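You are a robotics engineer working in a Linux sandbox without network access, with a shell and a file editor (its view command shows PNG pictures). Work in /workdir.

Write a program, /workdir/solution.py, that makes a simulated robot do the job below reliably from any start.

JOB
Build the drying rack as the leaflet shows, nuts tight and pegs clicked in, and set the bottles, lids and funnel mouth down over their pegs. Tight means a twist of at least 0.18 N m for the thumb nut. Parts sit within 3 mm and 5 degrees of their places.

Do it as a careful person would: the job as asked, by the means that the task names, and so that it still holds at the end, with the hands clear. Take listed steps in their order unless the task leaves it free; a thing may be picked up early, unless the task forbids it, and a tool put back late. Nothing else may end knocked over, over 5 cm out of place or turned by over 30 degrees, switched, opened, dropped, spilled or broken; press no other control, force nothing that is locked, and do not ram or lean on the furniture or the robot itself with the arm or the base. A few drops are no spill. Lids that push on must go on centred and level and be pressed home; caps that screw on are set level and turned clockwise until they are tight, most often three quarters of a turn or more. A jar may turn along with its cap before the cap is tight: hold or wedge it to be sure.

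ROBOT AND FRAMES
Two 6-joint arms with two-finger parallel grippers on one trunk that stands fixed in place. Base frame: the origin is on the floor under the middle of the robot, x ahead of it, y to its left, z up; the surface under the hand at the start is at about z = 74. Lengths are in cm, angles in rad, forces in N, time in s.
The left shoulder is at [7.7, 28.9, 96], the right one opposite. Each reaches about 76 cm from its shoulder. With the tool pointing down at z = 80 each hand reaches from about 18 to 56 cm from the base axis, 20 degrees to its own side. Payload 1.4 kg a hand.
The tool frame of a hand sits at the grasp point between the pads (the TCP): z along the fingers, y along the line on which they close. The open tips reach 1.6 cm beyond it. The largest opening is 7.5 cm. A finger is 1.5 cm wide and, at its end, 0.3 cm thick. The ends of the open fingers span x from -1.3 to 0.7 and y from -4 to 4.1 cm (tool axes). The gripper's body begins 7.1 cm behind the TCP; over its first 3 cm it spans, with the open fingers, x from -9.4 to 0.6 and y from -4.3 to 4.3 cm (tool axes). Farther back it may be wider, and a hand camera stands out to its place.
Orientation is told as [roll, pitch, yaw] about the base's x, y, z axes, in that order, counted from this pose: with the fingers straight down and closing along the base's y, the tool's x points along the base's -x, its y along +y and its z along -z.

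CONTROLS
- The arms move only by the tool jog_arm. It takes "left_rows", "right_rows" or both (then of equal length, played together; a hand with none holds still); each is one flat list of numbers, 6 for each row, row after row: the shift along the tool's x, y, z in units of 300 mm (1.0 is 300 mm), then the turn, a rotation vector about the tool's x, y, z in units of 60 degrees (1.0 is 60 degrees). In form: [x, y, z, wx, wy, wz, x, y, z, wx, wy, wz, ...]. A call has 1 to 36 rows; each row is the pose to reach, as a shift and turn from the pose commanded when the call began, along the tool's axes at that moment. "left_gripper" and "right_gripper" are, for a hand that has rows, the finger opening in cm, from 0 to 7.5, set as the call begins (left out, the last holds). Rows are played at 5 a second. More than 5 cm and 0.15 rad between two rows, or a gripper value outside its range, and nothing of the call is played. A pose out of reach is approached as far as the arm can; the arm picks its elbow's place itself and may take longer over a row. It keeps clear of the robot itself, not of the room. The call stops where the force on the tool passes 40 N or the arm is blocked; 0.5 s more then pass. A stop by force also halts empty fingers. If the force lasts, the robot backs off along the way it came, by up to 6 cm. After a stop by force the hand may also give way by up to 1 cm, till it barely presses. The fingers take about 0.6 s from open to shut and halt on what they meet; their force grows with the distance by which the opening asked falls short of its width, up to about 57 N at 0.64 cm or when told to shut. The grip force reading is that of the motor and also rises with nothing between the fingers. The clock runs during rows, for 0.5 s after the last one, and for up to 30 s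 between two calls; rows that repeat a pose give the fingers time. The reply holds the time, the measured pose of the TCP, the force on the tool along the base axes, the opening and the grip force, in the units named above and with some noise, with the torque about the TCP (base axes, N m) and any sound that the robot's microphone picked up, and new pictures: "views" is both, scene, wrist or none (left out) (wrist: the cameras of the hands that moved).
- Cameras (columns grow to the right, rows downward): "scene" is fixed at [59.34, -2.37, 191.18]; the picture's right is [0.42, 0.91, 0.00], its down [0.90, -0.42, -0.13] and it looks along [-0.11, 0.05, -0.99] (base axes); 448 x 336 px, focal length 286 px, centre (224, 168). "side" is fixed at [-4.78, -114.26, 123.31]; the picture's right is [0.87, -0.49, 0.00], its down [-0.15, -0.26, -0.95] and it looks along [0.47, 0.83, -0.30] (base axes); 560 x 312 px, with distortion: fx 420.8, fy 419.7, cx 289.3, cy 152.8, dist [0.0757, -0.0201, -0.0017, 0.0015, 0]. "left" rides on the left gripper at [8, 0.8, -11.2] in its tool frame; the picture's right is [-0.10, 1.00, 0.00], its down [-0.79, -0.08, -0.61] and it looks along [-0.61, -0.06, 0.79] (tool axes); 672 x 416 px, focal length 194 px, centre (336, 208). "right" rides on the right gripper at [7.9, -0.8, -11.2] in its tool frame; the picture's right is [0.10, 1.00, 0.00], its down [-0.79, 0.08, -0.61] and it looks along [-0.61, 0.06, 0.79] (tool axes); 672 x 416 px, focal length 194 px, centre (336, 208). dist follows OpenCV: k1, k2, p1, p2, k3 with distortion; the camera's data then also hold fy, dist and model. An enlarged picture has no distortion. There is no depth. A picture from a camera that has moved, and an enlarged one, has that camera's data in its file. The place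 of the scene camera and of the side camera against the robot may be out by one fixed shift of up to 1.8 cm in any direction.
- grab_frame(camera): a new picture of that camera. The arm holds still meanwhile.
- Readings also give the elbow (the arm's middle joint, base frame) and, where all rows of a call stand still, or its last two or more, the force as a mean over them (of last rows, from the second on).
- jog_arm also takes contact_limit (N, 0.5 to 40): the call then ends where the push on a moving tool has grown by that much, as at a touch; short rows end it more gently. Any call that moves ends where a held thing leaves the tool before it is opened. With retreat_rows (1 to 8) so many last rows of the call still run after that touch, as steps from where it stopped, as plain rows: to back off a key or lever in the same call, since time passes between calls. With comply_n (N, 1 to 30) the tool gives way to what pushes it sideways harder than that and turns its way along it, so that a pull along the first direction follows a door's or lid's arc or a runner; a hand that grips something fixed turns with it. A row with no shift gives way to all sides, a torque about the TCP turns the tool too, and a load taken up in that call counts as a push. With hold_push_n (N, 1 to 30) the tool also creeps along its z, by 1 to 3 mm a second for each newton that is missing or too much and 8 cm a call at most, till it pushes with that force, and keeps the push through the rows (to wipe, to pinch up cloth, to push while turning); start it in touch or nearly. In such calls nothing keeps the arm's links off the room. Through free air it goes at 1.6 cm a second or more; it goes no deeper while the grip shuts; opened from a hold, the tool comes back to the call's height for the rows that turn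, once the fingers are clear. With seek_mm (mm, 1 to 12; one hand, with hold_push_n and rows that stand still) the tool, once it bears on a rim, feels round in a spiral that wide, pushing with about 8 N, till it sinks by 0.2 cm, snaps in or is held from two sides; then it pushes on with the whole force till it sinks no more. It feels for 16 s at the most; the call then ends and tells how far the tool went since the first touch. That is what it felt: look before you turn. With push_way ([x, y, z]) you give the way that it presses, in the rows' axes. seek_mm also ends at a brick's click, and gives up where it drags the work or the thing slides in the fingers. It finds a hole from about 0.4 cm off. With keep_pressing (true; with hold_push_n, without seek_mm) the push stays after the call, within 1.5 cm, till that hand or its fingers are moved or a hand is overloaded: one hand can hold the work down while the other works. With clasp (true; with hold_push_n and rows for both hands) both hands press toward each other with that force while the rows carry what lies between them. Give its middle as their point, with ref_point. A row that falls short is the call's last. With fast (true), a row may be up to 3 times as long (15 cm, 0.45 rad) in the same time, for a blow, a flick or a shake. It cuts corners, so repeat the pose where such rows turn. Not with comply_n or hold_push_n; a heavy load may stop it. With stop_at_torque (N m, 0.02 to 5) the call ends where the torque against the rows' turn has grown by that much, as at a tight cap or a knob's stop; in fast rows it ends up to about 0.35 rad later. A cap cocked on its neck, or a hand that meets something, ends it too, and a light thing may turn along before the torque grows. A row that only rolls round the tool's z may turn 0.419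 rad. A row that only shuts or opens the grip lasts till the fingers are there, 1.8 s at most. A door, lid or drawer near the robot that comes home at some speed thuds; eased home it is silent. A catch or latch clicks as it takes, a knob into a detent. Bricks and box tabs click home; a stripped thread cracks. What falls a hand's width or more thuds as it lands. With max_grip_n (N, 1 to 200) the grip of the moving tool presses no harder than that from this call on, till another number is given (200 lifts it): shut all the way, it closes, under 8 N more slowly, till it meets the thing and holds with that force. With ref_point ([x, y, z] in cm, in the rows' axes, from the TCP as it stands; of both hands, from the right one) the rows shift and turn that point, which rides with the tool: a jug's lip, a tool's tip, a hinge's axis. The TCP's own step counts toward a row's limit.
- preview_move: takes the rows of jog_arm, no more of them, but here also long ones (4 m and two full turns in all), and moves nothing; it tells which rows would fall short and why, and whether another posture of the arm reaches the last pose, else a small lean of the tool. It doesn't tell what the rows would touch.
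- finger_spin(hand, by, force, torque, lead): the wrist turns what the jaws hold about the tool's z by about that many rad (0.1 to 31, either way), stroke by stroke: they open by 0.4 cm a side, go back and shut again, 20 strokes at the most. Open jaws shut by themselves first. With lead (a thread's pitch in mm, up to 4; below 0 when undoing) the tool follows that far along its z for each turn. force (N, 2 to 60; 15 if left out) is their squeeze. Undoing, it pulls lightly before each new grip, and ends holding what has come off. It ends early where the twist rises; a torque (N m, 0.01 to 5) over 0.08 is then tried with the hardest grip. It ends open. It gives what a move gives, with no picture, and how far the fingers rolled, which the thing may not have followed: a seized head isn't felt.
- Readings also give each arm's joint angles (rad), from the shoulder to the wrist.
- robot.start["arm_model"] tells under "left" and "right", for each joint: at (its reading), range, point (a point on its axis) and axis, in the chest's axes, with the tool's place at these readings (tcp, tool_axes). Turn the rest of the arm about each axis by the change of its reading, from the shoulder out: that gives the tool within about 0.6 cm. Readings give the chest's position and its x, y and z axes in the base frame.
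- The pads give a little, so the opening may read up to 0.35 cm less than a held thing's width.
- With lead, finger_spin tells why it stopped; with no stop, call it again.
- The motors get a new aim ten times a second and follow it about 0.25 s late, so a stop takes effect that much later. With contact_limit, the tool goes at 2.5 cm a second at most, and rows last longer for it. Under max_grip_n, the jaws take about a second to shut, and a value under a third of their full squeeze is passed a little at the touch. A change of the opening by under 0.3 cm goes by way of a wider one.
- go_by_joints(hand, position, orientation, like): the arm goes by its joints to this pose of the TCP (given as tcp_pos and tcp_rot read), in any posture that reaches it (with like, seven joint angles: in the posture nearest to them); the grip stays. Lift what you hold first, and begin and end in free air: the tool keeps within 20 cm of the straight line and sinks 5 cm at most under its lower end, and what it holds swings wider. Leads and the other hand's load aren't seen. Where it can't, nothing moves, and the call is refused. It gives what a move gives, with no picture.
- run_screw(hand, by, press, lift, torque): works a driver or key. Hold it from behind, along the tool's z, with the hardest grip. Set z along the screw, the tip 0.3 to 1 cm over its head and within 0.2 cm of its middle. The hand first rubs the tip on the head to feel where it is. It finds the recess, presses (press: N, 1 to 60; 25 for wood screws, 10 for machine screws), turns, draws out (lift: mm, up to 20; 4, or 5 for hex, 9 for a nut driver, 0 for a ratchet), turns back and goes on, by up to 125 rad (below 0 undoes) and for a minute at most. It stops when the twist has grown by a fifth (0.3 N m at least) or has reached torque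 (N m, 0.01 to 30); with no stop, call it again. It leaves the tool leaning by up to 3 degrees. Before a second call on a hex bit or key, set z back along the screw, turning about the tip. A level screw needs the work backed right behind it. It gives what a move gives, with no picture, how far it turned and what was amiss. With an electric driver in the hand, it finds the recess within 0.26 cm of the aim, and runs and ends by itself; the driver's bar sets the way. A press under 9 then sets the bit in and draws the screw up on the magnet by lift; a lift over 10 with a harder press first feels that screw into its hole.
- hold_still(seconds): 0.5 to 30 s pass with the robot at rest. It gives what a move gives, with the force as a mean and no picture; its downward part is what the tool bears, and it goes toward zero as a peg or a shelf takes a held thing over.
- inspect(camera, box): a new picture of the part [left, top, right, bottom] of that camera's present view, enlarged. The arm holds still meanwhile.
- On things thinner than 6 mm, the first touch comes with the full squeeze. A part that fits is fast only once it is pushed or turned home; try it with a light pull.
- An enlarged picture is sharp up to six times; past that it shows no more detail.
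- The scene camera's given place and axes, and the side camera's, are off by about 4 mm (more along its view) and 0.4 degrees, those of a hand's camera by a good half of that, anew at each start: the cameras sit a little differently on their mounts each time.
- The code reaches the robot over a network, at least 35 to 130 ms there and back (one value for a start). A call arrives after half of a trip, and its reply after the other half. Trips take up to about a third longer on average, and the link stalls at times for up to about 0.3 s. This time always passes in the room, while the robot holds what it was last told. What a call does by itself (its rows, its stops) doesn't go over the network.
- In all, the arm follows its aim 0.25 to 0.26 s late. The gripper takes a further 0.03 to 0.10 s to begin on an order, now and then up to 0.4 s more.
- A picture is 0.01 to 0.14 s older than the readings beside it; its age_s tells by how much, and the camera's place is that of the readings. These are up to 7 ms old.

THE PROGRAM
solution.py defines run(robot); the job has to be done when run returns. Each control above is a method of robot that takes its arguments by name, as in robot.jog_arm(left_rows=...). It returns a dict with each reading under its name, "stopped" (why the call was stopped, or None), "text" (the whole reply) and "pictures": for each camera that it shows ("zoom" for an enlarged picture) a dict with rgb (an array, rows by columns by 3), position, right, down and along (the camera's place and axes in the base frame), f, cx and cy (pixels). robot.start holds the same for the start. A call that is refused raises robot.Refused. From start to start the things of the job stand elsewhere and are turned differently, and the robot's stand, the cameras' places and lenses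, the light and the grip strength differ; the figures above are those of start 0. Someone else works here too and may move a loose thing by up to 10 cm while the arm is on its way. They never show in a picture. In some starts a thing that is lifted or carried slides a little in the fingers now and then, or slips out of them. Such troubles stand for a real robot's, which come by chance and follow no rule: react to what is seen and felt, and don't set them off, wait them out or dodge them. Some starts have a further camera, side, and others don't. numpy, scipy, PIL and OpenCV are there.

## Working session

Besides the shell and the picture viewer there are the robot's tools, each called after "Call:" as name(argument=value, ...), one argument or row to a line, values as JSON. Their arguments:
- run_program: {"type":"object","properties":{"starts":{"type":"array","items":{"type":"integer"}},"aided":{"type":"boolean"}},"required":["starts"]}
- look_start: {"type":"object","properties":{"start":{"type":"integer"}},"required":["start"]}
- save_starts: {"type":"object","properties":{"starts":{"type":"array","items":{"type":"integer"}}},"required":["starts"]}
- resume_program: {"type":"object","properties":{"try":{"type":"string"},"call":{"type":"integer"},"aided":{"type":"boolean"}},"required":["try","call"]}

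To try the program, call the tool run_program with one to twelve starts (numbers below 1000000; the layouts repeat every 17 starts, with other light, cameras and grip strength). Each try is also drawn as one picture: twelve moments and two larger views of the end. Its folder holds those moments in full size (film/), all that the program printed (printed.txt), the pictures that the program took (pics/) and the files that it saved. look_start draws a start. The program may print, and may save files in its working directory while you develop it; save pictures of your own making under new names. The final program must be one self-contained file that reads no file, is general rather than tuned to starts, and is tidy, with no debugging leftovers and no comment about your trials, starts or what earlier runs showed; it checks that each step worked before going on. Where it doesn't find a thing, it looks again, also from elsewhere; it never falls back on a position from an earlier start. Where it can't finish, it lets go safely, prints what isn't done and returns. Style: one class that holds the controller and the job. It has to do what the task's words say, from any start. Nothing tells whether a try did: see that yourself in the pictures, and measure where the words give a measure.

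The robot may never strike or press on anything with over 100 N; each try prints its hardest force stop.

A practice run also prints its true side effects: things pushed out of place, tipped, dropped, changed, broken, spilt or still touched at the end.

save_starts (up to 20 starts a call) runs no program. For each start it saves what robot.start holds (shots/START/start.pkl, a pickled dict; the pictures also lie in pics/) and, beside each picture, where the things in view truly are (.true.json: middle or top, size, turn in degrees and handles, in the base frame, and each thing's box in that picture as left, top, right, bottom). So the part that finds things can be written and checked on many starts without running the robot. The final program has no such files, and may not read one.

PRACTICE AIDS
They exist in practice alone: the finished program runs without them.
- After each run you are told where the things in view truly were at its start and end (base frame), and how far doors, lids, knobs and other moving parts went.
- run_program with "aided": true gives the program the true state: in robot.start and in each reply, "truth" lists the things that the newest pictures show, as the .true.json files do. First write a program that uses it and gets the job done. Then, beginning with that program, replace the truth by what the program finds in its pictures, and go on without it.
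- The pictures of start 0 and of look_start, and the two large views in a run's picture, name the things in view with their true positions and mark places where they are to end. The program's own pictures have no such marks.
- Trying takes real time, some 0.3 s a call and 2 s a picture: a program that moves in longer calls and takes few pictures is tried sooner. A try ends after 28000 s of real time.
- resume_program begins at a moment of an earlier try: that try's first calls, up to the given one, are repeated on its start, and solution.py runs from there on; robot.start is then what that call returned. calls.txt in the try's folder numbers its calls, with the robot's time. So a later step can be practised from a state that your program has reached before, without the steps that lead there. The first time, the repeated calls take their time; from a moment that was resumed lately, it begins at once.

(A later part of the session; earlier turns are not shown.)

```bash
cd /workdir; F='True \[\| False \[\|still there\|~\|travel\|trim\|again\|SAVED'; sed -n 556,590p runs/045_start54/out.txt | grep -v "$F" | cut -c1-190 | tail -9; echo ======; sed -n 615,765p runs/045_start55/out.txt | grep -v "$F" | grep -v 'examine\|rack\|gauge' | cut -c1-190 | tail -40; grep -h 'heard' runs/045_start4[013]/out.txt | cut -c1-200 | head -20
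```

```text
[1188s #648] (63) gauge long peg score 0.5 71 moved [-0.01 -0.01 -0. -0.07 0.16 -0.05]
[1188s #648] (64) rack deck score 0.52 589 moved [-0.11 -0.14 0.04 -0.11 0.49 0.19]
[1188s #648] miss 3.0 [-0.07 -0.12 -0. -0.08 0.2 0.18]
[1191s #651] (65) gauge long peg score 0.48 70 moved [-0. -0.02 0. -0.36 -0.06 -0.09]
[1191s #651] (66) rack deck score 0.52 537 moved [-0.02 -0.01 -0.03 0.06 0.04 0.08]
[1191s #651] miss 1.5 [ 0.13 -0.02 0.06 0.7 -0.28 -0.13]
[1202s #653] STOP stopped in row 3 (right hand): the arm was blocked; the commanded pose is now the measured one | ['stops so far: 1', 'stopped in row 3 (right hand): the arm was blocked; th
[1202s #653] MISHAP stopped in row 3 (right hand): the arm was blocked; the commanded pose is now the measured one
[1212s #657] (67) gauge long peg score 0.46 70 moved [ 0.06 0.02 -0.02 0.34 0.08 -0.09]
======
[1151s #615] shut 1.76 1.9
[1154s #617] move short peg right 6.9 [[ -0. -1. 0. ] [ 50. -35.36 75.55]] [ 44.09 -41.15 78.86] [[ 1. 0. -0.05] [-1.35 -0.01 1.17]]
[1171s #621] set down [-0.13 -0.04 -0.31 -0.1 0.48 0.12]
[1177s #625] move short peg right 3.6 final [ 50. -35.36 75.55] [[ 0.87 0. -0.5 ] [-1.03 0. 3.62]]
[1184s #627] flip 0.372 0.222
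[1184s #627] move short peg right 4.3 final [ 49.81 -35.28 75.44] [[ 0.87 0. -0.5 ] [-1.03 0. 3.62]]
[1190s #629] flip 0.37 0.213
[1190s #629] move short peg right 9.0 [[ -0. -1. 0. ] [ 50. -35.36 75.55]] [ 49.78 -35.32 75.47] [[ 1. 0. -0. ] [-1.3 0. 1.05]]
[1204s #631] flip 0.435 0.339
[1207s #634] flip 0.428 0.313
[1210s #636] at grasp [-0.03 0.03 -0.1 ]
[1212s #637] shut 1.84 1.9
[1213s #638] shut 1.76 1.9
[1215s #640] move short peg right 7.0 [[ -0. -1. 0. ] [ 50. -35.36 75.55]] [ 49.81 -35.45 78.78] [[ 1. -0. 0.01] [-1.41 -0. 0.96]]
[1232s #644] set down [-0.23 0.05 -0.33 0.01 0.52 -0.16]
[1238s #648] move short peg right 3.6 final [ 50. -35.36 75.55] [[ 0.87 0. -0.5 ] [-1.03 0. 3.62]]
[1244s #650] flip 0.357 0.232
[1244s #650] move short peg right 4.3 final [ 49.66 -35.13 75.44] [[ 0.87 0. -0.5 ] [-1.03 0. 3.62]]
[1250s #652] flip 0.36 0.232
[1253s #655] flip 0.364 0.231
[1258s #659] at grasp [ 0.02 -0.09 0.1 ]
[1260s #660] shut 0.7 0.84
[1261s #661] shut 0.7 0.84
[1264s #663] move short peg right 0.6 final [ 49.84 -35.21 78.93] [[ 0.87 -0.01 -0.5 ] [-0.88 0.02 3.6 ]]
[1272s #667] miss 3.0 [ 0. -0.03 0.08 0.22 0.33 0.14]
[1275s #670] miss 1.5 [0.09 0.13 0.04 0.08 0.45 0.19]
[1281s #671] tapped 0.08 [-0.24 -0.05 0.79 0.4 -0.37 0.15]
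[1284s #672] tapped 0.18 [-0.3 -0.02 0.49 -0.28 0.84 0.19]
[1286s #673] pressed 13 [-0.09 0.1 0.19 0.71 -0.5 0.1 ] 
[1287s #674] pressed 19 [-0.33 -0.04 -0.12 0.38 0.47 0.29] 
[1289s #675] STOP stopped in row 4 (right hand): the arm was blocked; the commanded pose is now the measured one | ["right hand out of reach, approached as far as the arm can: row 3 (row 3: 
[1289s #675] MISHAP stopped in row 4 (right hand): the arm was blocked; the commanded pose is now the measured one
[1360s #748] STEP 9 short peg
[1360s #748] move short peg left 2.3 final [34.01 -9.66 75.92] [[ 0.13 0. -0.99] [ 0.03 0. 4.11]]
[1387s #755] at grasp [ 0. -0.07 -0.02]
[1389s #756] shut 0.68 0.84
[1390s #757] shut 0.68 0.84
[1392s #759] move short peg left 0.0 final [33.68 -9.17 78.07] [[ 0.13 0.03 -0.99] [ 0.15 -0.07 4.2 ]]
[1396s #760] STOP stopped in row 10 (left hand): the held thing left the tool; the commanded pose is now the measured one | ['stops so far: 1', 'stopped in row 10 (left hand): the held thing
[1396s #760] MISHAP stopped in row 10 (left hand): the held thing left the tool; the commanded pose is now the measured one
[1151s #667] pressed 13 [-0.17 -0.04 -0.45 -0.1 0.39 0.06] heard: snap
[1300s #744] pressed 19 [-0.51 -0.1 -0.78 -0.17 0.98 -0.01] heard: snap
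[1490s #867] pressed 13 [-0.24 0.05 -0.27 0.02 0.53 0.1 ] heard: snap
[1532s #892] pressed 13 [-0.28 0.06 -0.31 0.09 0.56 -0.09] heard: snap
[1577s #917] pressed 13 [-0.28 -0.01 -0.14 -0.09 0.6 0.11] heard: snap
[907s #485] pressed 13 [-0.14 -0.11 -0.31 -0.13 0.11 0.1 ] heard: snap
[947s #508] pressed 13 [-0.1 -0.03 -0.34 0.01 0.17 0.05] heard: snap
[1044s #561] pressed 13 [-0.14 0.11 -0.08 0.11 -0.01 -0.02] heard: snap
[1089s #585] pressed 13 [-0.12 -0.11 -0.33 -0.02 0.1 0.38] heard: snap
[1135s #609] pressed 13 [ 0.18 0.05 -0.28 0.2 -0.47 0.12] heard: snap
[953s #507] pressed 13 [-0.2 0.02 -0.38 0.02 0.36 -0.04] heard: snap
[1002s #533] pressed 13 [-0.17 -0. -0.42 -0.09 0.29 -0.1 ] heard: snap
[1055s #559] pressed 13 [-0.06 0.08 -0.69 0.07 0.09 0.1 ] heard: snap
[1103s #585] pressed 13 [-0.09 -0.09 -0.66 -0.29 0.4 -0.14] heard: snap
[1154s #610] pressed 13 [-0.22 0.06 -0.22 0.1 0.29 0.01] heard: snap
[1202s #635] pressed 13 [-0.23 -0.11 -0.43 -0.17 0.33 0. ] heard: snap
[1243s #658] pressed 13 [-0.22 -0.04 -0.3 0.07 0.15 -0.06] heard: snap
```

```bash
cd /workdir; ls runs/045_start35 | head -50 | tr '\n' ' '; cat dev/dbg.py; sed -n '826,838p' runs/045_start35/calls.txt | cut -c1-250
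```

```text
calls.txt dbg film film.png out.txt pics printed.txt solution.py state_0.pkl state_1.pkl state_2.pkl state_3.pkl state_4.pkl state_5.pkl state_stock2.pkl state_stock3.pkl state_stock4.pkl state_stock5.pkl state_stock6.pkl state_stock7.pkl state_stock8.pkl state_survey.pkl stock2.pkl stock3.pkl stock4.pkl stock5.pkl stock6.pkl stock7.pkl stock8.pkl survey.pkl 

import sys,pickle,time,traceback,os
np.set_printoptions(precision=2,suppress=True,linewidth=200)
class Counting:
    def __init__(s,r): s.r=r;s.n=0;s.cap=2700;s.start=r.start;s.Refused=r.Refused
    def __getattr__(s,k):
        f=getattr(s.r,k)
        def g(**a):
            s.n+=1;r=f(**a)
            if r.get('time_s',0)>s.cap: raise SystemError('dev time cap')
            return r
        return g
class Dev(DryingRack):
    shown=0
    def log(s,*w):
        print(f"[{s.reply.get('time_s',0):.0f}s #{s.robot.n}]",*[round(float(x),3) if isinstance(x,(float,np.floating)) else ' '.join(str(x).split()) for x in w],file=s.out,flush=True)
    def show(s,view,thing,fit,tag):
        s.shown+=1;old=thing.pose
        s.log(f'  ({s.shown})',tag,thing.kind,'score',round(fit.score,2),fit.points,'moved',difference(fit.pose,old)*[1,1,1,57,57,57] if old is not None else '')
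        im=view.rgb.copy();P=s.outline(SHAPES[thing.kind],fit.pose,view)[0];P=P[~s.covered(view,P,thing)]
        for u in s.project(view,P)[0]: cv2.circle(im,tuple(np.rint((u-.5)*16).astype(int)),14,(255,0,255),-1,cv2.LINE_AA,4)
        cv2.putText(im,f'{s.shown} {tag} {fit.score:.2f}',(4,18),0,.6,(255,255,0),2)
        os.makedirs('dbg',exist_ok=True);cv2.imwrite(f'dbg/{s.shown:03d}.jpg',im[...,::-1])
        d=lambda x:{k:v for k,v in vars(x).items() if k not in('arm','rgb','hands')}
        pickle.dump(dict(view=d(view),rgb=cv2.imencode('.png',view.rgb)[1],hands=[p for _,p in view.hands],arm=view.arm and view.arm.name,kind=thing.kind,tag=tag,guess=old,pose=fit.pose,score=fit.score,things=[(t.kind,t.pose) for t in s.things if t is not thing]),open(f'dbg/{s.shown:03d}.pkl','wb'))
    def save(s,name):
        views=s.__dict__.pop('views',None)
        if views:
            for v in views: v.rgb=cv2.imencode('.png',v.rgb)[1]
            pickle.dump((s.arms,s.scene_error,s.things,views),open(name+'.pkl','wb'))
        pickle.dump({k:v for k,v in vars(s).items() if k not in('robot','out','reply','grasp_sets')},open(f'state_{name}.pkl','wb'));s.log('SAVED',name,'call',s.robot.n)
def start(robot,state=None):
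    robot=Counting(robot)
    if state:
        s=Dev.__new__(Dev);s.__dict__.update(pickle.load(open(state,'rb')));s.robot=robot;s.grasp_sets={};s.reply=robot.start;s.heard='';[s.__dict__.setdefault(k,v) for k,v in dict(empty_places=[],tried=[],shunned=[],done={},rounds=1).items()];[a.__dict__.setdefault('drag',np.zeros(6)) for a in s.arms.values()];s.deck=next(t for t in s.things if t.kind=='deck')
    else: s=Dev(robot)
    s.out=open('out.txt','w');return s
def steps(s): s.work()
def run(robot):
    s=None
    try: s=begin(robot);steps(s)
    except Exception: traceback.print_exc(file=s.out if s else sys.stdout)
    if s: s.log('END');s.out.close()
def begin(robot): return start(robot)
def resume(robot,*paths):
    # picks the saved state whose joints match the robot's
    def miss(p):
        A=pickle.load(open('/workdir/runs/'+p+'.pkl','rb'))['arms']
        return sum(np.linalg.norm(DryingRack.joint_frames(n,a.joints)[-1][:3,3]-robot.start.get(n+'_tcp_pos',0)) for n,a in A.items())
    return start(robot,'/workdir/runs/'+min(paths,key=miss)+'.pkl')
826 1379.2 s jog_arm
827 1379.3 s grab_frame
828 1379.3 s inspect
829 1387.5 s jog_arm
830 1388.7 s jog_arm
831 1390.2 s jog_arm
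832 1391.8 s jog_arm
833 1394.3 s jog_arm
834 1395.1 s jog_arm
835 1397.0 s jog_arm
836 1398.1 s jog_arm
837 1400.3 s jog_arm
838 1401.0 s go_by_joints
```

```bash
cd /workdir; cat dev/x13.py; python3 dev/x13.py 045 | cut -c1-200 | head -100
```

```text
import re,glob,sys,numpy as np
np.set_printoptions(precision=2,suppress=True,linewidth=200)
def nums(l): return np.array([float(x) for x in re.findall(r'-?\d+\.\d*(?:e-?\d+)?|-?\d+',l)])
for f in sorted(glob.glob('/workdir/runs/%s_*/out.txt'%sys.argv[1])):
    step='';arm='';taps=[];out=[]
    for l in open(f):
        b=l.split('] ',1)[1] if '] ' in l else l
        if b.startswith('STEP'): step=b.strip()
        if b.startswith('move'): mv=b.split(); arm=[w for w in mv if w in('left','right')][0]
        if b.startswith('miss'): taps=[]; miss=nums(b)[1:]
        if b.startswith('tapped'): taps.append(nums(b))
        if b.startswith('pressed 13') and 'peg' in step:
            p=nums(b)[1:7]
            print(f[19:26],step[5:11],arm[0],len(taps),'miss',miss[:3],'tap1',taps[0][1:4],'last',taps[-1][1:4],'pr',p[:5])
tart34/ 3 long l 1 miss [ 0.12 -0.08 -0.11] tap1 [-0.21 -0.01  0.18] last [-0.21 -0.01  0.18] pr [-0.2  -0.   -0.27 -0.08  0.55]
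tart34/ 5 long r 1 miss [0.23 0.12 0.37] tap1 [-0.2  -0.13  0.05] last [-0.2  -0.13  0.05] pr [-0.11 -0.02 -0.38 -0.15  0.13]
tart34/ 6 long r 1 miss [ 0.17  0.06 -0.09] tap1 [-0.25 -0.08  0.03] last [-0.25 -0.08  0.03] pr [ 0.39  0.23 -0.51  0.69 -1.31]
tart35/ 3 long r 1 miss [-0.05  0.13  0.15] tap1 [-0.21 -0.16 -0.14] last [-0.21 -0.16 -0.14] pr [-0.18 -0.12 -0.48 -0.31  0.05]
tart35/ 4 long r 1 miss [0.09 0.13 0.09] tap1 [-0.1  -0.18  0.03] last [-0.1  -0.18  0.03] pr [-0.15 -0.08 -0.33 -0.06 -0.02]
tart35/ 5 long r 1 miss [-0.04 -0.06  0.  ] tap1 [-0.37 -0.15 -0.37] last [-0.37 -0.15 -0.37] pr [-0.36 -0.18 -0.75 -0.12  0.46]
tart35/ 6 long r 1 miss [ 0.27  0.17 -0.02] tap1 [-0.43 -0.2   0.05] last [-0.43 -0.2   0.05] pr [-0.25 -0.06 -0.16  0.18 -1.01]
tart39/ 3 long r 1 miss [-0.01  0.17 -0.06] tap1 [-0.15 -0.27  0.18] last [-0.15 -0.27  0.18] pr [-0.26 -0.15 -0.27 -0.43  0.55]
tart39/ 4 long r 3 miss [0.05 0.23 0.01] tap1 [-0.02  0.12  0.81] last [-0.26 -0.    0.21] pr [-0.16 -0.09 -0.24 -0.09  0.68]
tart39/ 5 long r 1 miss [ 0.03 -0.09 -0.14] tap1 [-0.33 -0.21  0.08] last [-0.33 -0.21  0.08] pr [-0.52 -0.44 -0.31 -0.94  1.19]
tart39/ 5 long r 1 miss [ 0.01  0.04 -0.2 ] tap1 [-0.29 -0.05  0.23] last [-0.29 -0.05  0.23] pr [-0.29 -0.08 -0.3  -0.04  0.52]
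tart39/ 6 long r 1 miss [-0.02  0.05  0.04] tap1 [-0.35 -0.14  0.19] last [-0.35 -0.14  0.19] pr [-0.67 -0.37 -0.57 -0.72  1.39]
tart39/ 7 shor r 2 miss [-0.03  0.32  0.18] tap1 [-0.21 -0.26  0.71] last [-0.16 -0.2   0.19] pr [-0.07 -0.16 -0.25 -0.04  0.19]
tart39/ 8 shor r 1 miss [-0.18 -0.04  0.03] tap1 [-0.52 -0.45  0.11] last [-0.52 -0.45  0.11] pr [-0.62 -0.63 -0.09 -1.23  1.27]
tart40/ 3 long l 1 miss [0.09 0.07 0.18] tap1 [-0.17 -0.01 -0.  ] last [-0.17 -0.01 -0.  ] pr [-0.17 -0.04 -0.45 -0.1   0.39]
tart40/ 6 long r 1 miss [-0.04 -0.1  -0.29] tap1 [-0.5  -0.07 -0.3 ] last [-0.5  -0.07 -0.3 ] pr [-0.46 -0.05 -0.56 -0.01  0.74]
tart40/ 7 shor l 1 miss [ 0.19 -0.1   0.13] tap1 [-0.63  0.16  0.09] last [-0.63  0.16  0.09] pr [-0.65  0.19  0.05  0.3   1.17]
tart40/ 7 shor l 1 miss [0.01 0.02 0.  ] tap1 [-0.31 -0.02  0.27] last [-0.31 -0.02  0.27] pr [-0.24  0.05 -0.27  0.02  0.53]
tart40/ 8 shor l 1 miss [ 0.21 -0.09  0.08] tap1 [-0.31  0.05  0.27] last [-0.31  0.05  0.27] pr [-0.28  0.06 -0.31  0.09  0.56]
tart40/ 9 shor r 1 miss [ 0.08 -0.02  0.06] tap1 [-0.3  -0.02  0.28] last [-0.3  -0.02  0.28] pr [-0.28 -0.01 -0.14 -0.09  0.6 ]
tart41/ 4 long r 1 miss [0.14 0.18 0.18] tap1 [-0.18 -0.08  0.12] last [-0.18 -0.08  0.12] pr [-0.14 -0.11 -0.31 -0.13  0.11]
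tart41/ 5 long r 1 miss [0.06 0.09 0.06] tap1 [-0.15 -0.    0.08] last [-0.15 -0.    0.08] pr [-0.1  -0.03 -0.34  0.01  0.17]
tart41/ 6 long r 2 miss [ 0.11 -0.06 -0.01] tap1 [-0.34 -0.13  0.74] last [-0.28 -0.1   0.1 ] pr [-0.57 -0.32 -0.52 -0.5   0.93]
tart41/ 7 shor l 1 miss [ 0.06 -0.01 -0.02] tap1 [-0.12  0.06  0.38] last [-0.12  0.06  0.38] pr [-0.14  0.11 -0.08  0.11 -0.01]
tart41/ 8 shor r 1 miss [0.14 0.15 0.15] tap1 [-0.2  -0.06  0.18] last [-0.2  -0.06  0.18] pr [-0.12 -0.11 -0.33 -0.02  0.1 ]
tart41/ 9 shor l 1 miss [ 0.1  -0.03  0.21] tap1 [-0.29  0.5   0.2 ] last [-0.29  0.5   0.2 ] pr [ 0.18  0.05 -0.28  0.2  -0.47]
tart42/ 3 long l 1 miss [ 0.11 -0.02 -0.06] tap1 [-0.4   0.25  0.17] last [-0.4   0.25  0.17] pr [-0.38  0.2  -0.07  0.25  0.57]
tart42/ 4 long r 1 miss [-0.17  0.01  0.08] tap1 [-0.17 -0.32 -0.15] last [-0.17 -0.32 -0.15] pr [-0.3  -0.08 -0.55 -0.53  0.34]
tart42/ 5 long r 1 miss [ 0.03 -0.02 -0.02] tap1 [-0.2  -0.22 -0.03] last [-0.2  -0.22 -0.03] pr [-0.23 -0.12 -0.51 -0.57  0.2 ]
tart42/ 6 long r 1 miss [-0.26 -0.04 -0.25] tap1 [-0.04 -0.07 -0.01] last [-0.04 -0.07 -0.01] pr [-0.01  0.01 -0.46  0.16 -0.2 ]
tart42/ 7 shor l 1 miss [ 0.16  0.   -0.03] tap1 [-0.18  0.11  0.3 ] last [-0.18  0.11  0.3 ] pr [-0.18  0.1  -0.22  0.44  0.18]
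tart42/ 8 shor r 1 miss [-0.15 -0.03 -0.2 ] tap1 [-0.16 -0.2   0.1 ] last [-0.16 -0.2   0.1 ] pr [-0.2  -0.11 -0.33 -0.21  0.38]
tart43/ 3 long l 1 miss [-0.09  0.03 -0.18] tap1 [-0.25  0.02  0.05] last [-0.25  0.02  0.05] pr [-0.2   0.02 -0.38  0.02  0.36]
tart43/ 4 long l 1 miss [ 0.11 -0.02  0.02] tap1 [-0.21 -0.04  0.02] last [-0.21 -0.04  0.02] pr [-0.17 -0.   -0.42 -0.09  0.29]
tart43/ 5 long r 1 miss [0.19 0.06 0.48] tap1 [-0.25 -0.02 -0.07] last [-0.25 -0.02 -0.07] pr [-0.06  0.08 -0.69  0.07  0.09]
tart43/ 6 long r 1 miss [0.1  0.09 0.03] tap1 [-0.24 -0.12 -0.  ] last [-0.24 -0.12 -0.  ] pr [-0.09 -0.09 -0.66 -0.29  0.4 ]
tart43/ 7 shor l 1 miss [ 0.17 -0.06  0.11] tap1 [-0.21  0.1   0.32] last [-0.21  0.1   0.32] pr [-0.22  0.06 -0.22  0.1   0.29]
tart43/ 8 shor r 1 miss [0.36 0.3  0.25] tap1 [-0.26 -0.08  0.02] last [-0.26 -0.08  0.02] pr [-0.23 -0.11 -0.43 -0.17  0.33]
tart43/ 9 shor r 1 miss [-0.02 -0.11  0.04] tap1 [-0.22  0.02  0.18] last [-0.22  0.02  0.18] pr [-0.22 -0.04 -0.3   0.07  0.15]
tart44/ 3 long l 1 miss [ 0.16 -0.2   0.06] tap1 [-0.14  0.28  0.3 ] last [-0.14  0.28  0.3 ] pr [-0.15  0.23 -0.26  0.11  0.11]
tart44/ 4 long r 1 miss [0.03 0.12 0.11] tap1 [-0.17 -0.06 -0.18] last [-0.17 -0.06 -0.18] pr [-0.16 -0.04 -0.5   0.03  0.17]
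tart44/ 5 long l 1 miss [-0.05 -0.11  0.11] tap1 [-0.2   0.38  0.14] last [-0.2   0.38  0.14] pr [-0.16  0.22 -0.3   0.2  -0.03]
tart45/ 3 long r 1 miss [0.22 0.14 0.35] tap1 [-0.1  -0.06  0.22] last [-0.1  -0.06  0.22] pr [-0.1  -0.06 -0.23 -0.11  0.12]
tart45/ 4 long r 2 miss [ 0.08  0.07 -0.12] tap1 [-0.1  -0.19  0.77] last [-0.09 -0.07  0.19] pr [-0.02 -0.06 -0.27 -0.24  0.1 ]
tart45/ 5 long r 1 miss [-0.01  0.18 -0.11] tap1 [ 0.05 -0.21  0.27] last [ 0.05 -0.21  0.27] pr [-0.07 -0.03 -0.29 -0.35  0.2 ]
tart45/ 6 long r 1 miss [-0.05 -0.07 -0.07] tap1 [-0.17 -0.07  0.38] last [-0.17 -0.07  0.38] pr [-0.16 -0.06 -0.15  0.02  0.31]
tart45/ 7 shor r 2 miss [ 0.22 -0.1   0.04] tap1 [-0.27 -0.04  0.9 ] last [-0.16  0.01  0.38] pr [-0.11 -0.   -0.07  0.11  0.05]
tart45/ 8 shor r 1 miss [ 0.05  0.1  -0.07] tap1 [ 0.1  -0.11  0.39] last [ 0.1  -0.11  0.39] pr [ 0.06 -0.05 -0.14 -0.05 -0.23]
tart45/ 9 shor l 1 miss [ 0.02 -0.17  0.06] tap1 [-0.14  0.4   0.15] last [-0.14  0.4   0.15] pr [ 0.11  0.07 -0.29 -0.7  -0.39]
tart47/ 3 long r 1 miss [-0.07  0.02 -0.04] tap1 [-0.   -0.41  0.17] last [-0.   -0.41  0.17] pr [ 0.09 -0.06 -0.65 -0.43 -0.2 ]
tart47/ 4 long r 1 miss [ 0.06  0.09 -0.06] tap1 [-0.16 -0.14  0.33] last [-0.16 -0.14  0.33] pr [ 0.15  0.05 -0.31 -0.15 -0.29]
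tart47/ 5 long r 1 miss [0.08 0.1  0.03] tap1 [-0.24 -0.18  0.07] last [-0.24 -0.18  0.07] pr [-0.02 -0.35 -0.63 -1.11 -0.23]
tart47/ 6 long r 2 miss [-0.04  0.08 -0.03] tap1 [-0.21 -0.3   0.83] last [-0.15 -0.01  0.25] pr [-0.12 -0.08 -0.2  -0.51  0.01]
tart47/ 7 shor r 1 miss [-0.05 -0.06 -0.16] tap1 [-0.15 -0.27  0.23] last [-0.15 -0.27  0.23] pr [-0.05 -0.11 -0.31 -0.4   0.19]
tart47/ 8 shor r 1 miss [0.03 0.1  0.03] tap1 [ 0.01 -0.09  0.36] last [ 0.01 -0.09  0.36] pr [ 0.02 -0.02 -0.29  0.07  0.03]
tart47/ 9 shor r 1 miss [-0.05  0.09 -0.08] tap1 [0.04 0.08 0.31] last [0.04 0.08 0.31] pr [ 0.04  0.02 -0.18 -0.3  -0.11]
tart54/ 3 long l 1 miss [ 0.16 -0.23  0.16] tap1 [-0.16  0.25  0.27] last [-0.16  0.25  0.27] pr [-0.18  0.1  -0.15 -0.    0.25]
tart54/ 4 long l 1 miss [-0.02  0.02 -0.15] tap1 [-0.18  0.19  0.23] last [-0.18  0.19  0.23] pr [-0.18  0.06 -0.29  0.21  0.22]
tart54/ 5 long r 1 miss [0.   0.02 0.07] tap1 [-0.13 -0.15 -0.19] last [-0.13 -0.15 -0.19] pr [-0.12 -0.17 -0.39  0.01 -0.04]
tart54/ 6 long r 1 miss [0.09 0.03 0.2 ] tap1 [-0.33 -0.07  0.03] last [-0.33 -0.07  0.03] pr [-0.19 -0.04 -0.39  0.09  0.42]
tart54/ 7 shor l 1 miss [ 0.07 -0.03  0.02] tap1 [-0.01 -0.04  0.45] last [-0.01 -0.04  0.45] pr [-0.03  0.02 -0.1   0.07  0.05]
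tart54/ 8 shor r 1 miss [ 0.09 -0.03 -0.02] tap1 [-0.23 -0.17  0.18] last [-0.23 -0.17  0.18] pr [-0.21 -0.2  -0.31 -0.46  0.47]
tart54/ 9 shor r 1 miss [0.17 0.17 0.29] tap1 [-0.18 -0.19 -0.18] last [-0.18 -0.19 -0.18] pr [-0.21 -0.14 -0.23 -0.17  0.27]
tart55/ 3 long r 1 miss [ 0.01 -0.09  0.38] tap1 [-0.18  0.01  0.14] last [-0.18  0.01  0.14] pr [-0.09 -0.03 -0.27  0.13  0.19]
tart55/ 4 long r 1 miss [ 0.24 -0.16  0.  ] tap1 [-0.16 -0.06  0.23] last [-0.16 -0.06  0.23] pr [-0.12 -0.09 -0.28 -0.15  0.34]
tart55/ 5 long r 2 miss [ 0.1  -0.04  0.13] tap1 [-0.15 -0.05  0.6 ] last [-0.01 -0.18  0.09] pr [-0.03 -0.05 -0.42  0.07 -0.36]
tart55/ 6 long r 1 miss [-0.16  0.01 -0.02] tap1 [ 0.04 -0.17  0.17] last [ 0.04 -0.17  0.17] pr [-0.05  0.1  -0.29  0.86  0.25]
tart55/ 7 shor r 1 miss [-0.   -0.1   0.15] tap1 [-0.1  -0.15  0.16] last [-0.1  -0.15  0.16] pr [-0.16 -0.08 -0.17 -0.31  0.39]
tart55/ 8 shor l 1 miss [-0.11 -0.01  0.1 ] tap1 [0.02 0.13 0.31] last [0.02 0.13 0.31] pr [-0.06  0.06 -0.15 -0.14  0.08]
tart55/ 9 shor r 2 miss [0.09 0.13 0.04] tap1 [-0.24 -0.05  0.79] last [-0.3  -0.02  0.49] pr [-0.09  0.1   0.19  0.71 -0.5 ]
```

```bash
cd /workdir; cat dev/off.py | head -60; cat src/55_survey*
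```

```text
# offline helpers
import sys,importlib,pickle,time
sys.path.insert(0,'/workdir/dev')
import numpy as np,cv2
from sol import *
import sol,data
np.set_printoptions(precision=2,suppress=True,linewidth=200)
KIND={'drip pan':'pan','peg deck':'deck','wide-mouth bottle':'bottle','deep lid':'lid','small funnel':'funnel','thumb nut':'nut','long peg':'long peg','short peg':'short peg'}
class Fake:
    Refused=Exception
    def __init__(s,start): s.start=pickle.load(open(f'/workdir/shots/{start%17}/start.pkl','rb'))
def rack(start,run='008'):
    s=DryingRack(Fake(start));truth,d=data.load(start,run);views=[]
    for tag,cam,p,j in d:
        a=s.arms.get(cam)
        if a: a.joints,a.play,a.gap=j
        v=s.keep(p,a);v.tag=tag;v.cam=cam;views.append(v)
    return s,truth,views
def tpose(t):
    k=KIND[t['name']];c=np.array(t['centre'],float)
    if k=='pan': return level(c[0],c[1],74,t['yaw']*DEG)
    if k=='deck': return level(c[0],c[1],c[2]-.4,t['yaw']*DEG)
    if k=='bottle': return along(c+[4.4,0,0],[-1,0,0])
    return level(c[0],c[1],c[2]-SHAPES[k].length/2)
def sig(*a): return np.diag(np.square(np.array(a,float))+1e-8)
def draw(s,view,items,scale=1,crop=None):
    im=view.rgb.copy()
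    if scale!=1: im=cv2.resize(im,None,fx=scale,fy=scale,interpolation=cv2.INTER_CUBIC)
    allp=[]
    for th,pose in items:
        P=s.outline(SHAPES[th.kind],pose,view)[0];P=P[~s.covered(view,P,th)]
        for u in s.project(view,P)[0]:
            allp.append(u*scale);cv2.circle(im,tuple(np.rint((u*scale-.5)*16).astype(int)),12,(255,0,255),-1,cv2.LINE_AA,4)
    if crop and allp:
        c=(np.min(allp,0)+np.max(allp,0))/2;h=max(np.ptp(allp,axis=0).max()/2*1.25,20)
        im=cv2.resize(cv2.getRectSubPix(im,(int(2*h),int(2*h)),tuple(c)),(crop,crop),interpolation=cv2.INTER_AREA)
    return im
def stations(V): return [V[:9]]+[V[i:i+3] for i in range(9,len(V),3)]
def calib(s,V,log=False):
    St=stations(V)
    for k in LANDMARK_HEIGHTS:
        t=s.find_landmark(k,St[0])
        if t: s.things.append(t)
        elif log: print('not found',k)
    for sh,sp in ((1,2.5*DEG),(.3,.4*DEG)):
        S=[]
        for st in St: S+=s.sight_landmarks(st,*((sh,sp) if st[0].arm else (.3,.003)))
        m=s.calibrate(S)
        for v in V: v.eye=s.eye(v)
    return S,m
def cal(st):
    s,truth,V=rack(st);s.scene_error,A,s.things=pickle.load(open(f'/workdir/dev/cal/{st}.pkl','rb'))
    for a,x in zip(s.arms.values(),A): a.offsets,a.base,a.mount=x
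    for v in V: v.eye=s.eye(v)
    T={t['name']:t for t in truth};s.fix=s.things[0].pose@invert(tpose(T['drip pan']))
    return s,truth,V
ALL=(0,1,2,3,5,6,8,10,12,13,15,16)
def dbg(path):
    d=pickle.load(open('/workdir/runs/'+path+'.pkl','rb'));s=DryingRack(Fake(0))
    v=Record(**d['view']);v.rgb=cv2.imdecode(d['rgb'],1);v.arm=d['arm'] and s.arms[d['arm']]
    # ------------------------------------------------------------------ looking the table over

    def scene_pictures(self, middle):
        """Enlarged pictures of the scene camera that cover the table round a point."""
        corners = np.array(list(itertools.product((-15, 15), (-15, 15), (0,))))
        return [self.look(None, middle + [x, y, 0] + corners) for x, y in itertools.product((-12, 14), (-42, -14, 14, 42))]

    def hand_pictures(self, arm):
        """A wide picture of a hand's camera, and two enlarged ones of the half that the hand leaves free."""
        return [self.look(arm)] + [self.look(arm, box=[left, 20, left + 336, 228]) for left in (15, 321)]

    def tour(self, arm, middle):
        """The pictures that a hand takes at its stations, which differ a little from round to round."""
        side, groups = SIDE[arm.name], []
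        for ahead, beside, height, yaw, tilt in np.array(STATIONS) + (0, 1, -1)[self.rounds % 3] * np.array([2, 4, 0, 25, 0]):
            place = [max(middle[0] + ahead, 26), middle[1] + side * beside, height]
            tools = frame(place, turn(side * yaw * DEG * UP) @ turn(np.arange(tilt, 50, 5)[:, None] * [0, -DEG, 0]) @ FINGERS_DOWN)
            joints, room = self.inverse(arm.name, tools)
            if (room > 0.08).any():
                self.follow(arm, [joints[room > 0.08][0]], grip=7.5, rest=4)
                groups.append(self.hand_pictures(arm))
        self.park(arm)
        return groups

    def find_leaflet(self, views, overview):
        """The leaflet, known by the plan that is printed on it. It stands somewhere behind the pan."""
        plan, fits = Record(kind="plan", pose=None), []
        green = cv2.GaussianBlur(overview[0] @ SHAPES["deck"].tint.astype(np.float32), (0, 0), 10)
        behind = GRID - self.pan.pose[:2, 3]
        for row, column in peaks(green * (behind[..., 0] > 12) * (np.abs(behind[..., 1]) < 30), 16, 3, 0.1):
            place = np.r_[GRID[row, column], TABLE]
            shown = self.best_views(views, place + [-1, 0, 4], 5)
            fits += [self.locate(plan, level(*(place + [back, 10.2, 0])), spread(1.8, 1e-3, 1e-3, 0.12), shown, 6, 0.1)
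                     for back in (-3, -7)]
        fit = max(fits, key=self.merit, default=None)
        self.log("leaflet", np.array([self.merit(one) for one in fits]), fit and fit.pose[:3, 3] - self.pan.pose[:3, 3])
        if fit is not None and self.merit(fit) > 0.22:
            self.things.append(Record(kind="leaflet", state="fixed", pose=fit.pose))
        else:
            self.things.append(Record(kind="leaflet", state="fixed", pose=level(*(self.pan.pose[:3, 3] + [16, 0, 0]))))

    def look_round(self, middle):
        """Pictures of the table round a point, in groups by the camera's pose."""
        groups = [[self.look()] + self.scene_pictures(middle)]
        for arm in self.arms.values():
            groups += self.tour(arm, middle)
        self.rounds += 1
        return groups

    def search(self, kind, groups, height, least=0.38):
        """The pose of the pan, the deck or the block in the first group of pictures that shows it well, or in the best."""
        best = Record(score=0.0, points=0)
        for group in groups:
            if self.merit(best) < PLAIN:
                best = max([best, *self.landmark_fits(kind, group, height)], key=self.merit)
        self.log("search", kind, self.merit(best))
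        return level(*best.pose[:2, 3], height, yaw_of(best.pose)) if self.merit(best) > least else None

    def survey(self):
        """Calibrates the arms and the cameras, and finds everything on the table."""
        for arm in self.arms.values():
            self.follow(arm, [PARKED * [SIDE[arm.name], 1, 1, 1, 1, 1]], grip=0.3)
        self.things = self.things[:1]
        pose = self.search("pan", [[self.look()]], TABLE, PLAIN)
        if pose is None:
            pose = self.search("pan", self.look_round(np.array([45, 0, TABLE])), TABLE)
        if pose is None:
            raise Mishap("the pan was not found")
        self.pan = Record(kind="pan", state="placed", pose=pose)
        self.things.append(self.pan)
        groups = self.look_round(pose[:3, 3])
        views = sum(groups, [])
        for arm in self.arms.values():
            self.sight_fingertips(arm, [view for view in views if view.arm is arm])
        for view in views:
            view.eye = self.eye(view)
        deck, block = (Record(kind=kind, state="loose", pose=self.search(kind, groups, LANDMARK_HEIGHTS[kind])) for kind in TRAYS)
        if deck.pose is None:
            raise Mishap("the deck was not found")
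        self.things += [thing for thing in (deck, block) if thing.pose is not None]
        for shift, spin in ((1.0, 2.5 * DEG), (0.3, 0.4 * DEG)):
            sightings = [one for group in groups for one in self.sight_landmarks(
                group[:1] if shift == 1 and group[0].arm else group, *((shift, spin) if group[0].arm else (0.3, 0.003)))]
            misses = self.calibrate(sightings)
            self.log("calibrated", len(sightings), np.sqrt((misses ** 2).mean()), [np.degrees(arm.offsets) for arm in self.arms.values()])
            for view in views:
                view.eye = self.eye(view)
        self.things += [Record(kind=thing.kind + " tray", state="fixed",
                               pose=level(*carry(thing.pose, TRAYS[thing.kind])[:2], TABLE, yaw_of(thing.pose)))
                        for thing in self.things if thing.kind in TRAYS]
        self.things += [Record(kind="stud", state="placed", pose=self.pan.pose @ frame(hole)) for hole in STUD_HOLES]
        self.find_leaflet(views, self.overview([view for group in groups for view in group[1:]], TABLE + 1.3))
        self.views = views
        self.find_all_parts(views)
        self.deck = deck
        self.save("survey")

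    def move_rack(self, step):
        for thing in self.things:
            if thing.state in ("started", "placed"):
                thing.pose = step @ thing.pose

    def riders(self, thing):
        """What is fast to the seated deck, and so shows where it is."""
        return [other for other in self.things if thing is self.deck and thing.state == other.state == "placed"
                and other.kind in ("pan", "long peg", "short peg")]

    def find_again(self, thing, groups):
        """The pose of the pan, the deck or the block, where it was or elsewhere. A loose one may have landed askew."""
        views = [view for group in groups for view in (group[:1] if group[0].arm else group[1:])]
        loose, fits = thing.state == "loose", []
        fit = self.locate(thing, thing.pose, spread(0.5, 0.002, 0.05, 0.02), views, 5, 0.07, riders=self.riders(thing))
        self.log("again", thing.kind, self.merit(fit), difference(fit.pose, thing.pose))
        if self.merit(fit) > (PLAIN if loose else 0.22):
            return fit.pose
        things, self.things = self.things, [other for other in self.things if other.state == "fixed"]
        pose, self.things = self.search(thing.kind, groups, LANDMARK_HEIGHTS[thing.kind] if loose else thing.pose[2, 3]), things
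        if pose is not None and not loose:
            return pose @ level(0, 0, 0, np.pi * (pose[0, 1] * thing.pose[0, 1] < 0))
        if pose is not None:
            fits = [self.locate(thing, raised(pose, rise), spread(0.4, 0.03, 0.6, 0.02), views, 6, 0.07) for rise in (0, 1.5, 3)]
        fit = max([fit] + fits, key=self.merit)
        if self.merit(fit) < 0.22 and thing.kind != "block":
            raise Mishap(f"the {thing.kind} was not found")
        return fit.pose

    def still_there(self, thing, views):
        """Whether a part is about where it was last known to be. One that has left its seat counts as loose."""
        shown = self.best_views(views, carry(thing.pose, BULGES[thing.kind] * UP), 5, thing)
        fit = self.locate(thing, thing.pose, spread(0.3, 0.04), shown, 4, 0.07)
        step = difference(fit.pose, thing.pose)
        self.log("still there", thing.kind, thing.state, self.merit(fit), fit.points, step * [1, 1, 1, 57, 57, 57])
        if thing.state == "placed":
            if fit.points < 100 or (self.merit(fit) > 0.5 * SURE[thing.kind] and np.abs(step * [1, 1, 1, 5, 5, 0]).max() < 0.7):
                return True
        thing.state = "loose"
        self.refit(thing, fit.pose)
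        return self.merit(fit) - self.distrust(thing) > 0.9 * SURE[thing.kind]

    def take_stock(self, step):
        """Looks the table over again, and finds anew all that is not fast on the rack."""
        groups = self.look_round(self.pan.pose[:3, 3])
        views = sum(groups, [])
        base = self.deck if self.deck.state == "placed" else self.pan
        self.move_rack(self.find_again(base, groups) @ invert(base.pose))
        for thing in self.things:
            if thing.kind in TRAYS and thing.state == "loose":
                thing.pose = self.find_again(thing, groups)
        for thing in [thing for thing in self.things if thing.kind in COVERS or (thing.kind in COUNTS and thing.state == "loose")]:
            if not self.still_there(thing, views):
                self.things = [other for other in self.things if other is not thing]
        if step and self.missing(STEPS[step][0]):  # it may have dropped into its place
            thing = Record(kind=STEPS[step][0], state="loose", pose=raised(self.deck.pose @ self.place(step), 0.2))
            if self.still_there(thing, views):
                self.things.append(thing)
        self.views = views
        self.find_all_parts(views)
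        self.save(f"stock{self.rounds}")
```

```bash
cd /workdir; sed -n 60,100p dev/off.py; cat src/60_plan*
```

```text
    v=Record(**d['view']);v.rgb=cv2.imdecode(d['rgb'],1);v.arm=d['arm'] and s.arms[d['arm']]
    v.hands=list(zip([FINGER[0],FINGER[0],FINGER[1],FINGER[1],PALM,WRIST]*2,d['hands']))
    s.things=[Record(kind=k,pose=p) for k,p in d['things']];t=Record(kind=d['kind'],pose=d['guess']);s.things.append(t)
    return s,t,v,d
def fixtrays(s):
    for t,k in zip([t for t in s.things if t.kind=='tray'],('deck tray','block tray')): t.kind=k
def state(path):
    s=DryingRack(Fake(0));s.__dict__.update(pickle.load(open('/workdir/runs/'+path,'rb')));fixtrays(s);return s
def survey(run):
    s=state(run+'/state_survey.pkl');s.arms,s.scene_error,s.things,V=pickle.load(open('/workdir/runs/'+run+'/survey.pkl','rb'))
    s.pan=s.things[1];fixtrays(s)
    for v in V: v.rgb=cv2.imdecode(v.rgb,1)
    return s,V
DryingRack.log=lambda s,*a:None
DryingRack.show=lambda s,*a:None
    # ------------------------------------------------------------------ planning

    def relief(self, thing=None, *places):
        """The height on the grid of all but a thing and the pegs that it covers, widened by several margins."""
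        heights, left_out = np.full(GRID.shape[:2], TABLE, np.float32), [thing]
        if thing is not None and thing.kind in COVERS:
            left_out += [peg for place in places for peg in self.things
                         if "peg" in peg.kind and np.linalg.norm(peg.pose[:2, 3] - place[:2, 3]) < 1.5]
        for piece, pose in self.obstacles(*left_out):
            corners = (carry(pose, piece.corners)[:, :2] - GRID[0, 0]) / CELL
            (a, b), (c, d) = np.maximum(corners.min(0), 0).astype(int), np.maximum(corners.max(0) + 2, 1).astype(int)
            normals = piece.planes[:, :3] @ pose[:3, :3].T
            slants = np.where(np.abs(normals[:, 2]) < 1e-6, 1e-6, normals[:, 2])
            levels = (normals @ pose[:3, 3] - piece.planes[:, 3] + 0.02 - GRID[a:c, b:d] @ normals[:, :2].T) / slants
            top, bottom = np.where(slants > 0, levels, 999).min(-1), np.where(slants < 0, levels, 0).max(-1)
            heights[a:c, b:d] = np.maximum(heights[a:c, b:d], np.where(top > bottom, top - 0.02, 0))
        return {margin: cv2.dilate(heights, disc(margin)) for margin in (0, 0.25, 0.5, 1.0, 2.0)}

    @staticmethod
    def headroom(poses, points, relief, margins):
        """How far the points of each pose keep above the relief, for each margin."""
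        spots = carry(poses, points)
        rows, columns = (np.clip((spots[..., k] - GRID[0, 0, k]) / CELL + 0.5, 0, GRID.shape[k] - 1).astype(int) for k in (0, 1))
        return [(spots[..., 2] - relief[margin][rows, columns]).min(-1) for margin in margins]

    @staticmethod
    def both_fingers(points, gap):
        return np.vstack([(points + [0, gap / 2, 0]) * [1, side, 1] for side in (1, -1)])

    def grasps(self, kind):
        """The ways to pinch a part: the tool's pose in its frame, the width, the tilt and the drawbacks."""
        if kind not in self.grasp_sets:
            found, pieces = [], [(piece, np.eye(4)) for piece in SHAPES[kind].pieces]
            levels, _, backs = np.array(PROFILE[3::-1]).T
            pad = [(x, 0, z) for z in np.arange(1.6, -1, -0.3) for x in np.linspace(0.52, np.interp(z, levels, backs), 8)]
            finger = np.vstack([pad, TIP_POINTS, ROOT_POINTS])
            for (low, high, radius), spot, tilt in itertools.product(BANDS[kind], PAD_SPOTS, TILTS):
                rotation = turn([0, -tilt, 0]) @ FINGERS_DOWN
                for height in np.linspace(low + 0.35, high - 0.25, 2 + int((high - low) / 1.3)):
                    x, _, z = (np.linspace(low - height, high - height, 80)[:, None] * rotation[2] + spot).T
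                    contact = (high - low) * ((x < 0.52) & (z < 1.6) & (z > -1) & (x > np.interp(z, levels, backs))).mean()
                    tool = frame(height * UP - rotation @ spot, rotation)
                    tool = frame(TAB) @ tool if kind == "deck" else tool
                    fingers = carry(np.array([tool, raised(tool, -0.22)]), self.both_fingers(finger, 2 * radius + 0.2))
                    if (contact > 0.45 and self.clearance(fingers, pieces).min() > 0
                            and self.clearance(carry(tool, BODY_POINTS), pieces).min() > 0.8):
                        cost = 1.5 * max(0, 1.4 - contact) + 0.5 * spot[2] ** 2 + 0.12 * abs(height - BULGES[kind])
                        found.append((tool, 2 * radius, tilt, cost))
                        if kind == "deck":
                            found.append((level(*2 * TAB, np.pi) @ tool, 2 * radius, tilt, cost))
            length = SHAPES[kind].length
            if kind in ("nut", "short peg"):  # lying, these may also be pinched by the ends, and a little askew
                for spot, tilt, skew in itertools.product(PAD_SPOTS[1:3], (0, 20, 35, 41, 45, 48, 51), (-16, -8, 0, 8, 16)):
                    for flip in (0, 180):
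                        way = Rotation.from_euler("xzy", [90, -tilt, skew + flip], degrees=True).as_matrix()
                        found.append((frame(length / 2 * UP - way @ spot, way), length, 4.0, 1.5 + spot[2] + abs(skew) / 10))
            self.grasp_sets[kind] = [np.array(column) for column in zip(*found)]
        return self.grasp_sets[kind]

    def free_of_stand(self, arm, joints):
        """At which postures the hand keeps as far from the robot's stand as the robot demands."""
        stand = [(piece, np.eye(4)) for piece in SHAPES["stand"].pieces]
        return self.clearance(carry(self.forward(arm.name, joints), OUTPOSTS), stand).min(-1) > 1.0

    def strain(self, arm, tools, widths, relief, play, rise):
        """How awkward and how tight each pose is for the hand, open by play beyond these widths."""
        costs = np.full(len(tools), np.inf)
        picked = np.flatnonzero((np.abs(tools[:, 2, 1]) < 0.3) & (tools[:, 2, 2] < -0.2))
        picked = picked[self.inverse(arm.name, tools[picked])[1] > -0.12] if len(picked) else picked
        if not len(picked):
            return costs
        joints, room = self.joints_for(arm, tools[picked])
        lifted, lifted_room = self.joints_for(arm, raised(tools[picked], rise))
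        room = np.minimum(room, lifted_room + 0.02) * self.free_of_stand(arm, joints) * self.free_of_stand(arm, lifted)
        costs[picked] = np.where(room > 0.015, 4 * np.maximum(0.25 - room, 0) + 50 * np.maximum(0.06 - room, 0)
                                 + 0.15 * joints[:, 5] ** 2 + 0.4 * joints[:, 4] ** 2 + 1.5 * np.abs(tools[picked, 2, 1])
                                 + 0.4 * (1 + tools[picked, 2, 2]), np.inf)
        for width in np.unique(widths):
            picked = np.flatnonzero(np.isfinite(costs) & (widths == width))
            near, far = self.headroom(tools[picked], BODY_POINTS, relief, (1.0, 2.0))
            sight, = self.headroom(tools[picked], SIGHT_LINE, relief, (0.5,))
            costs[picked] += np.where(near > 0.15, 3 * np.maximum(0.7 - near, 0) + 0.6 * (far < 1.2) + 0.8 * np.maximum(-sight, 0), np.inf)
            picked = picked[np.isfinite(costs[picked])]
            tips = np.vstack([self.both_fingers(TIP_POINTS, width + extra) for extra in (0, play)])
            least, near, far = self.headroom(tools[picked], tips, relief, (0.25, 0.5, 1.0))
            roots, = self.headroom(tools[picked], self.both_fingers(ROOT_POINTS, width + play), relief, (0.5,))
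            costs[picked] += np.where((least > 0) & (roots > 0.2), 3 * np.maximum(0.45 - least, 0) + 10 * np.maximum(0.2 - least, 0)
                                      + 0.7 * (near < 0) + 0.4 * (far < 0), np.inf)
        return costs

    def stances(self, arm, kind, pose, grasps, widths, relief, play, count=24):
        """The strain of each grasp on a part at a pose, for each spin about its axis, and these poses of the part."""
        if kind == "deck":
            poses = pose[None]
        else:
            poses = along(pose[:3, 3], pose[:3, 2])
            outward = np.arctan2(pose[1, 3] - 30 * SIDE[arm.name], pose[0, 3] - 6) * np.sign(pose[2, 2]) * (abs(pose[2, 2]) > 0.9)
            poses = poses @ frame(rotation=turn((outward + np.arange(count)[:, None] * 2 * np.pi / count) * UP))
        tools = (poses @ grasps[:, None]).reshape(-1, 4, 4)
        costs = self.strain(arm, tools, np.repeat(widths, len(poses)), relief, play, 7.5 if SHAPES[kind].length > 6 else 4.5)
        return costs.reshape(len(grasps), -1), poses

    def resting_places(self, kind, relief, lying):
        """Flat, roomy places where a part may be put down on its way, upright or lying."""
        form, floor, offsets = SHAPES[kind], relief[0], GRID - self.pan.pose[:2, 3]
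        foot = disc(1.2 + (max(form.radius, form.length / 2) if lying else form.radius))
        free = (cv2.dilate(floor, foot) - cv2.erode(floor, foot) < 0.05) & (floor < TABLE + 0.7)
        free &= (np.abs(offsets[..., 0] + 4) < 17) & (GRID[..., 0] > 21) & (np.abs(offsets[..., 1]) < 44)
        room = cv2.distanceTransform((floor < TABLE + 1).astype(np.uint8), cv2.DIST_L2, 3) * CELL
        room = free * (np.minimum(room, 8) - 0.01 * np.abs(offsets[..., 1]))
        poses = []
        for _ in range(10 if lying else 24):
            cell = np.unravel_index(room.argmax(), room.shape)
            if room[cell] > form.radius + 1.5:
                poses += lying_poses(kind, GRID[cell], floor[cell], 8) if lying else [level(*GRID[cell], floor[cell])]
                room[np.linalg.norm(GRID - GRID[cell], axis=-1) < (11 if lying else 6.5)] = 0
        return poses

    def plan(self, thing, goal, effort, holder=None):
        """The best next move of a part toward its goal: how to take it, and where to put it.

        With effort 1 it may be stood somewhere on its way, and with effort 2 also laid down, to be gripped anew.
        With no goal it is to go to any place well away from where it is.
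        """
        kind, arms = thing.kind, list(self.arms.values())
        aside, goal = goal is None, thing.pose if goal is None else goal
        relief = self.relief(thing, thing.pose, goal)
        grasps, widths, tilts, drawbacks = self.grasps(kind)
        if holder:
            grasps, widths = np.r_[grasps, invert(thing.grip)[None]], np.r_[widths, thing.width]
            tilts, drawbacks = np.r_[tilts, np.inf], np.r_[drawbacks, 0]

        def strains(pose, play, chosen=slice(None)):
            return np.array([self.stances(arm, kind, pose, grasps[chosen], widths[chosen], relief, play)[0].min(1) for arm in arms])

        if holder:
            starts = np.where(np.outer([arm is holder for arm in arms], tilts == np.inf), 0, np.inf)[None]
        else:
            starts = np.array([strains(thing.pose, WIDE), strains(thing.pose, NARROW) + 1])
        for failed in self.shunned:
            starts[:, list(SIDE).index(failed.arm.name)] += 0.8 * (np.abs(tilts - failed.tilt) < 10 * DEG)
        starts, onward = starts + drawbacks, strains(goal, NARROW) + (np.inf if aside else 0)
        stops, places = np.zeros(onward.shape, int), [goal]
        if effort and np.isfinite(starts).any() and kind != "deck":
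            rankings = [drawbacks, *starts.min(0), *(onward + drawbacks)]
            chosen = np.unique([np.where(tilts == tilt, ranking, np.inf).argmin() for tilt in np.unique(tilts) for ranking in rankings])
            places += [pose for lying in range(effort) for pose in self.resting_places(kind, relief, lying)
                       if not aside or np.linalg.norm((pose - goal)[:2, 3]) > 14]
            costs = np.array([onward[:, chosen]] + [strains(pose, WIDE, chosen) + 0.8 * (pose[2, 2] < 0.9) for pose in places[1:]])
            for _ in range(3):
                rests = (costs + drawbacks[chosen] + onward[:, chosen]).min((1, 2)) + REGRIP
                totals = costs if aside else costs + np.r_[0, rests[1:]][:, None, None]
                onward[:, chosen], stops[:, chosen] = totals.min(0), totals.argmin(0)
        wide, hand, index = np.unravel_index((starts + onward).argmin(), starts.shape)
        move = Record(thing=thing, arm=arms[hand], cost=(starts + onward).min(), width=widths[index], play=(WIDE, NARROW)[wide],
                      grasp=grasps[index], tilt=tilts[index], final=stops[hand, index] == 0)
        for name, pose, play in (("start", thing.pose, move.play), ("end", places[stops[hand, index]], NARROW)):
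            costs, poses = self.stances(move.arm, kind, pose, grasps[[index]], widths[[index]], relief, play)
            setattr(move, name, poses[costs.argmin()])
        return move

    def choose(self, things, goal, holder=None):
        """The best move of any of these parts, thinking harder while none is good. Its cost is infinite if there is none."""
        for effort, good in enumerate((STRAINED / 2, STRAINED, np.inf)):
            move = min((self.plan(thing, goal, effort, holder) for thing in things), key=lambda move: move.cost)
            if move.cost < good:
                break
        return move

    def make_room(self, things, goal, cost):
        """A move that clears a neighbour away from one of these parts, or None if that would not lower this cost."""
        everything = self.things
        for thing in things:
            corners = carry(thing.pose, SHAPES[thing.kind].corners)
            others = [other for other in everything if other.state == "loose" and other.kind in COUNTS and other.kind != thing.kind]
            gaps = [self.clearance(corners, [(piece, other.pose) for piece in SHAPES[other.kind].pieces], 9).min() for other in others]
            near = [others[index] for index in np.argsort(gaps) if gaps[index] < 7]
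            self.things = [other for other in everything if all(other is not one for one in near)]
            helps = near and self.choose([thing], goal).cost + 2 < cost
            self.things = everything
            for move in (self.plan(other, None, 2) for other in near if helps):
                if move.cost < STRAINED:
                    return move
        return None
```

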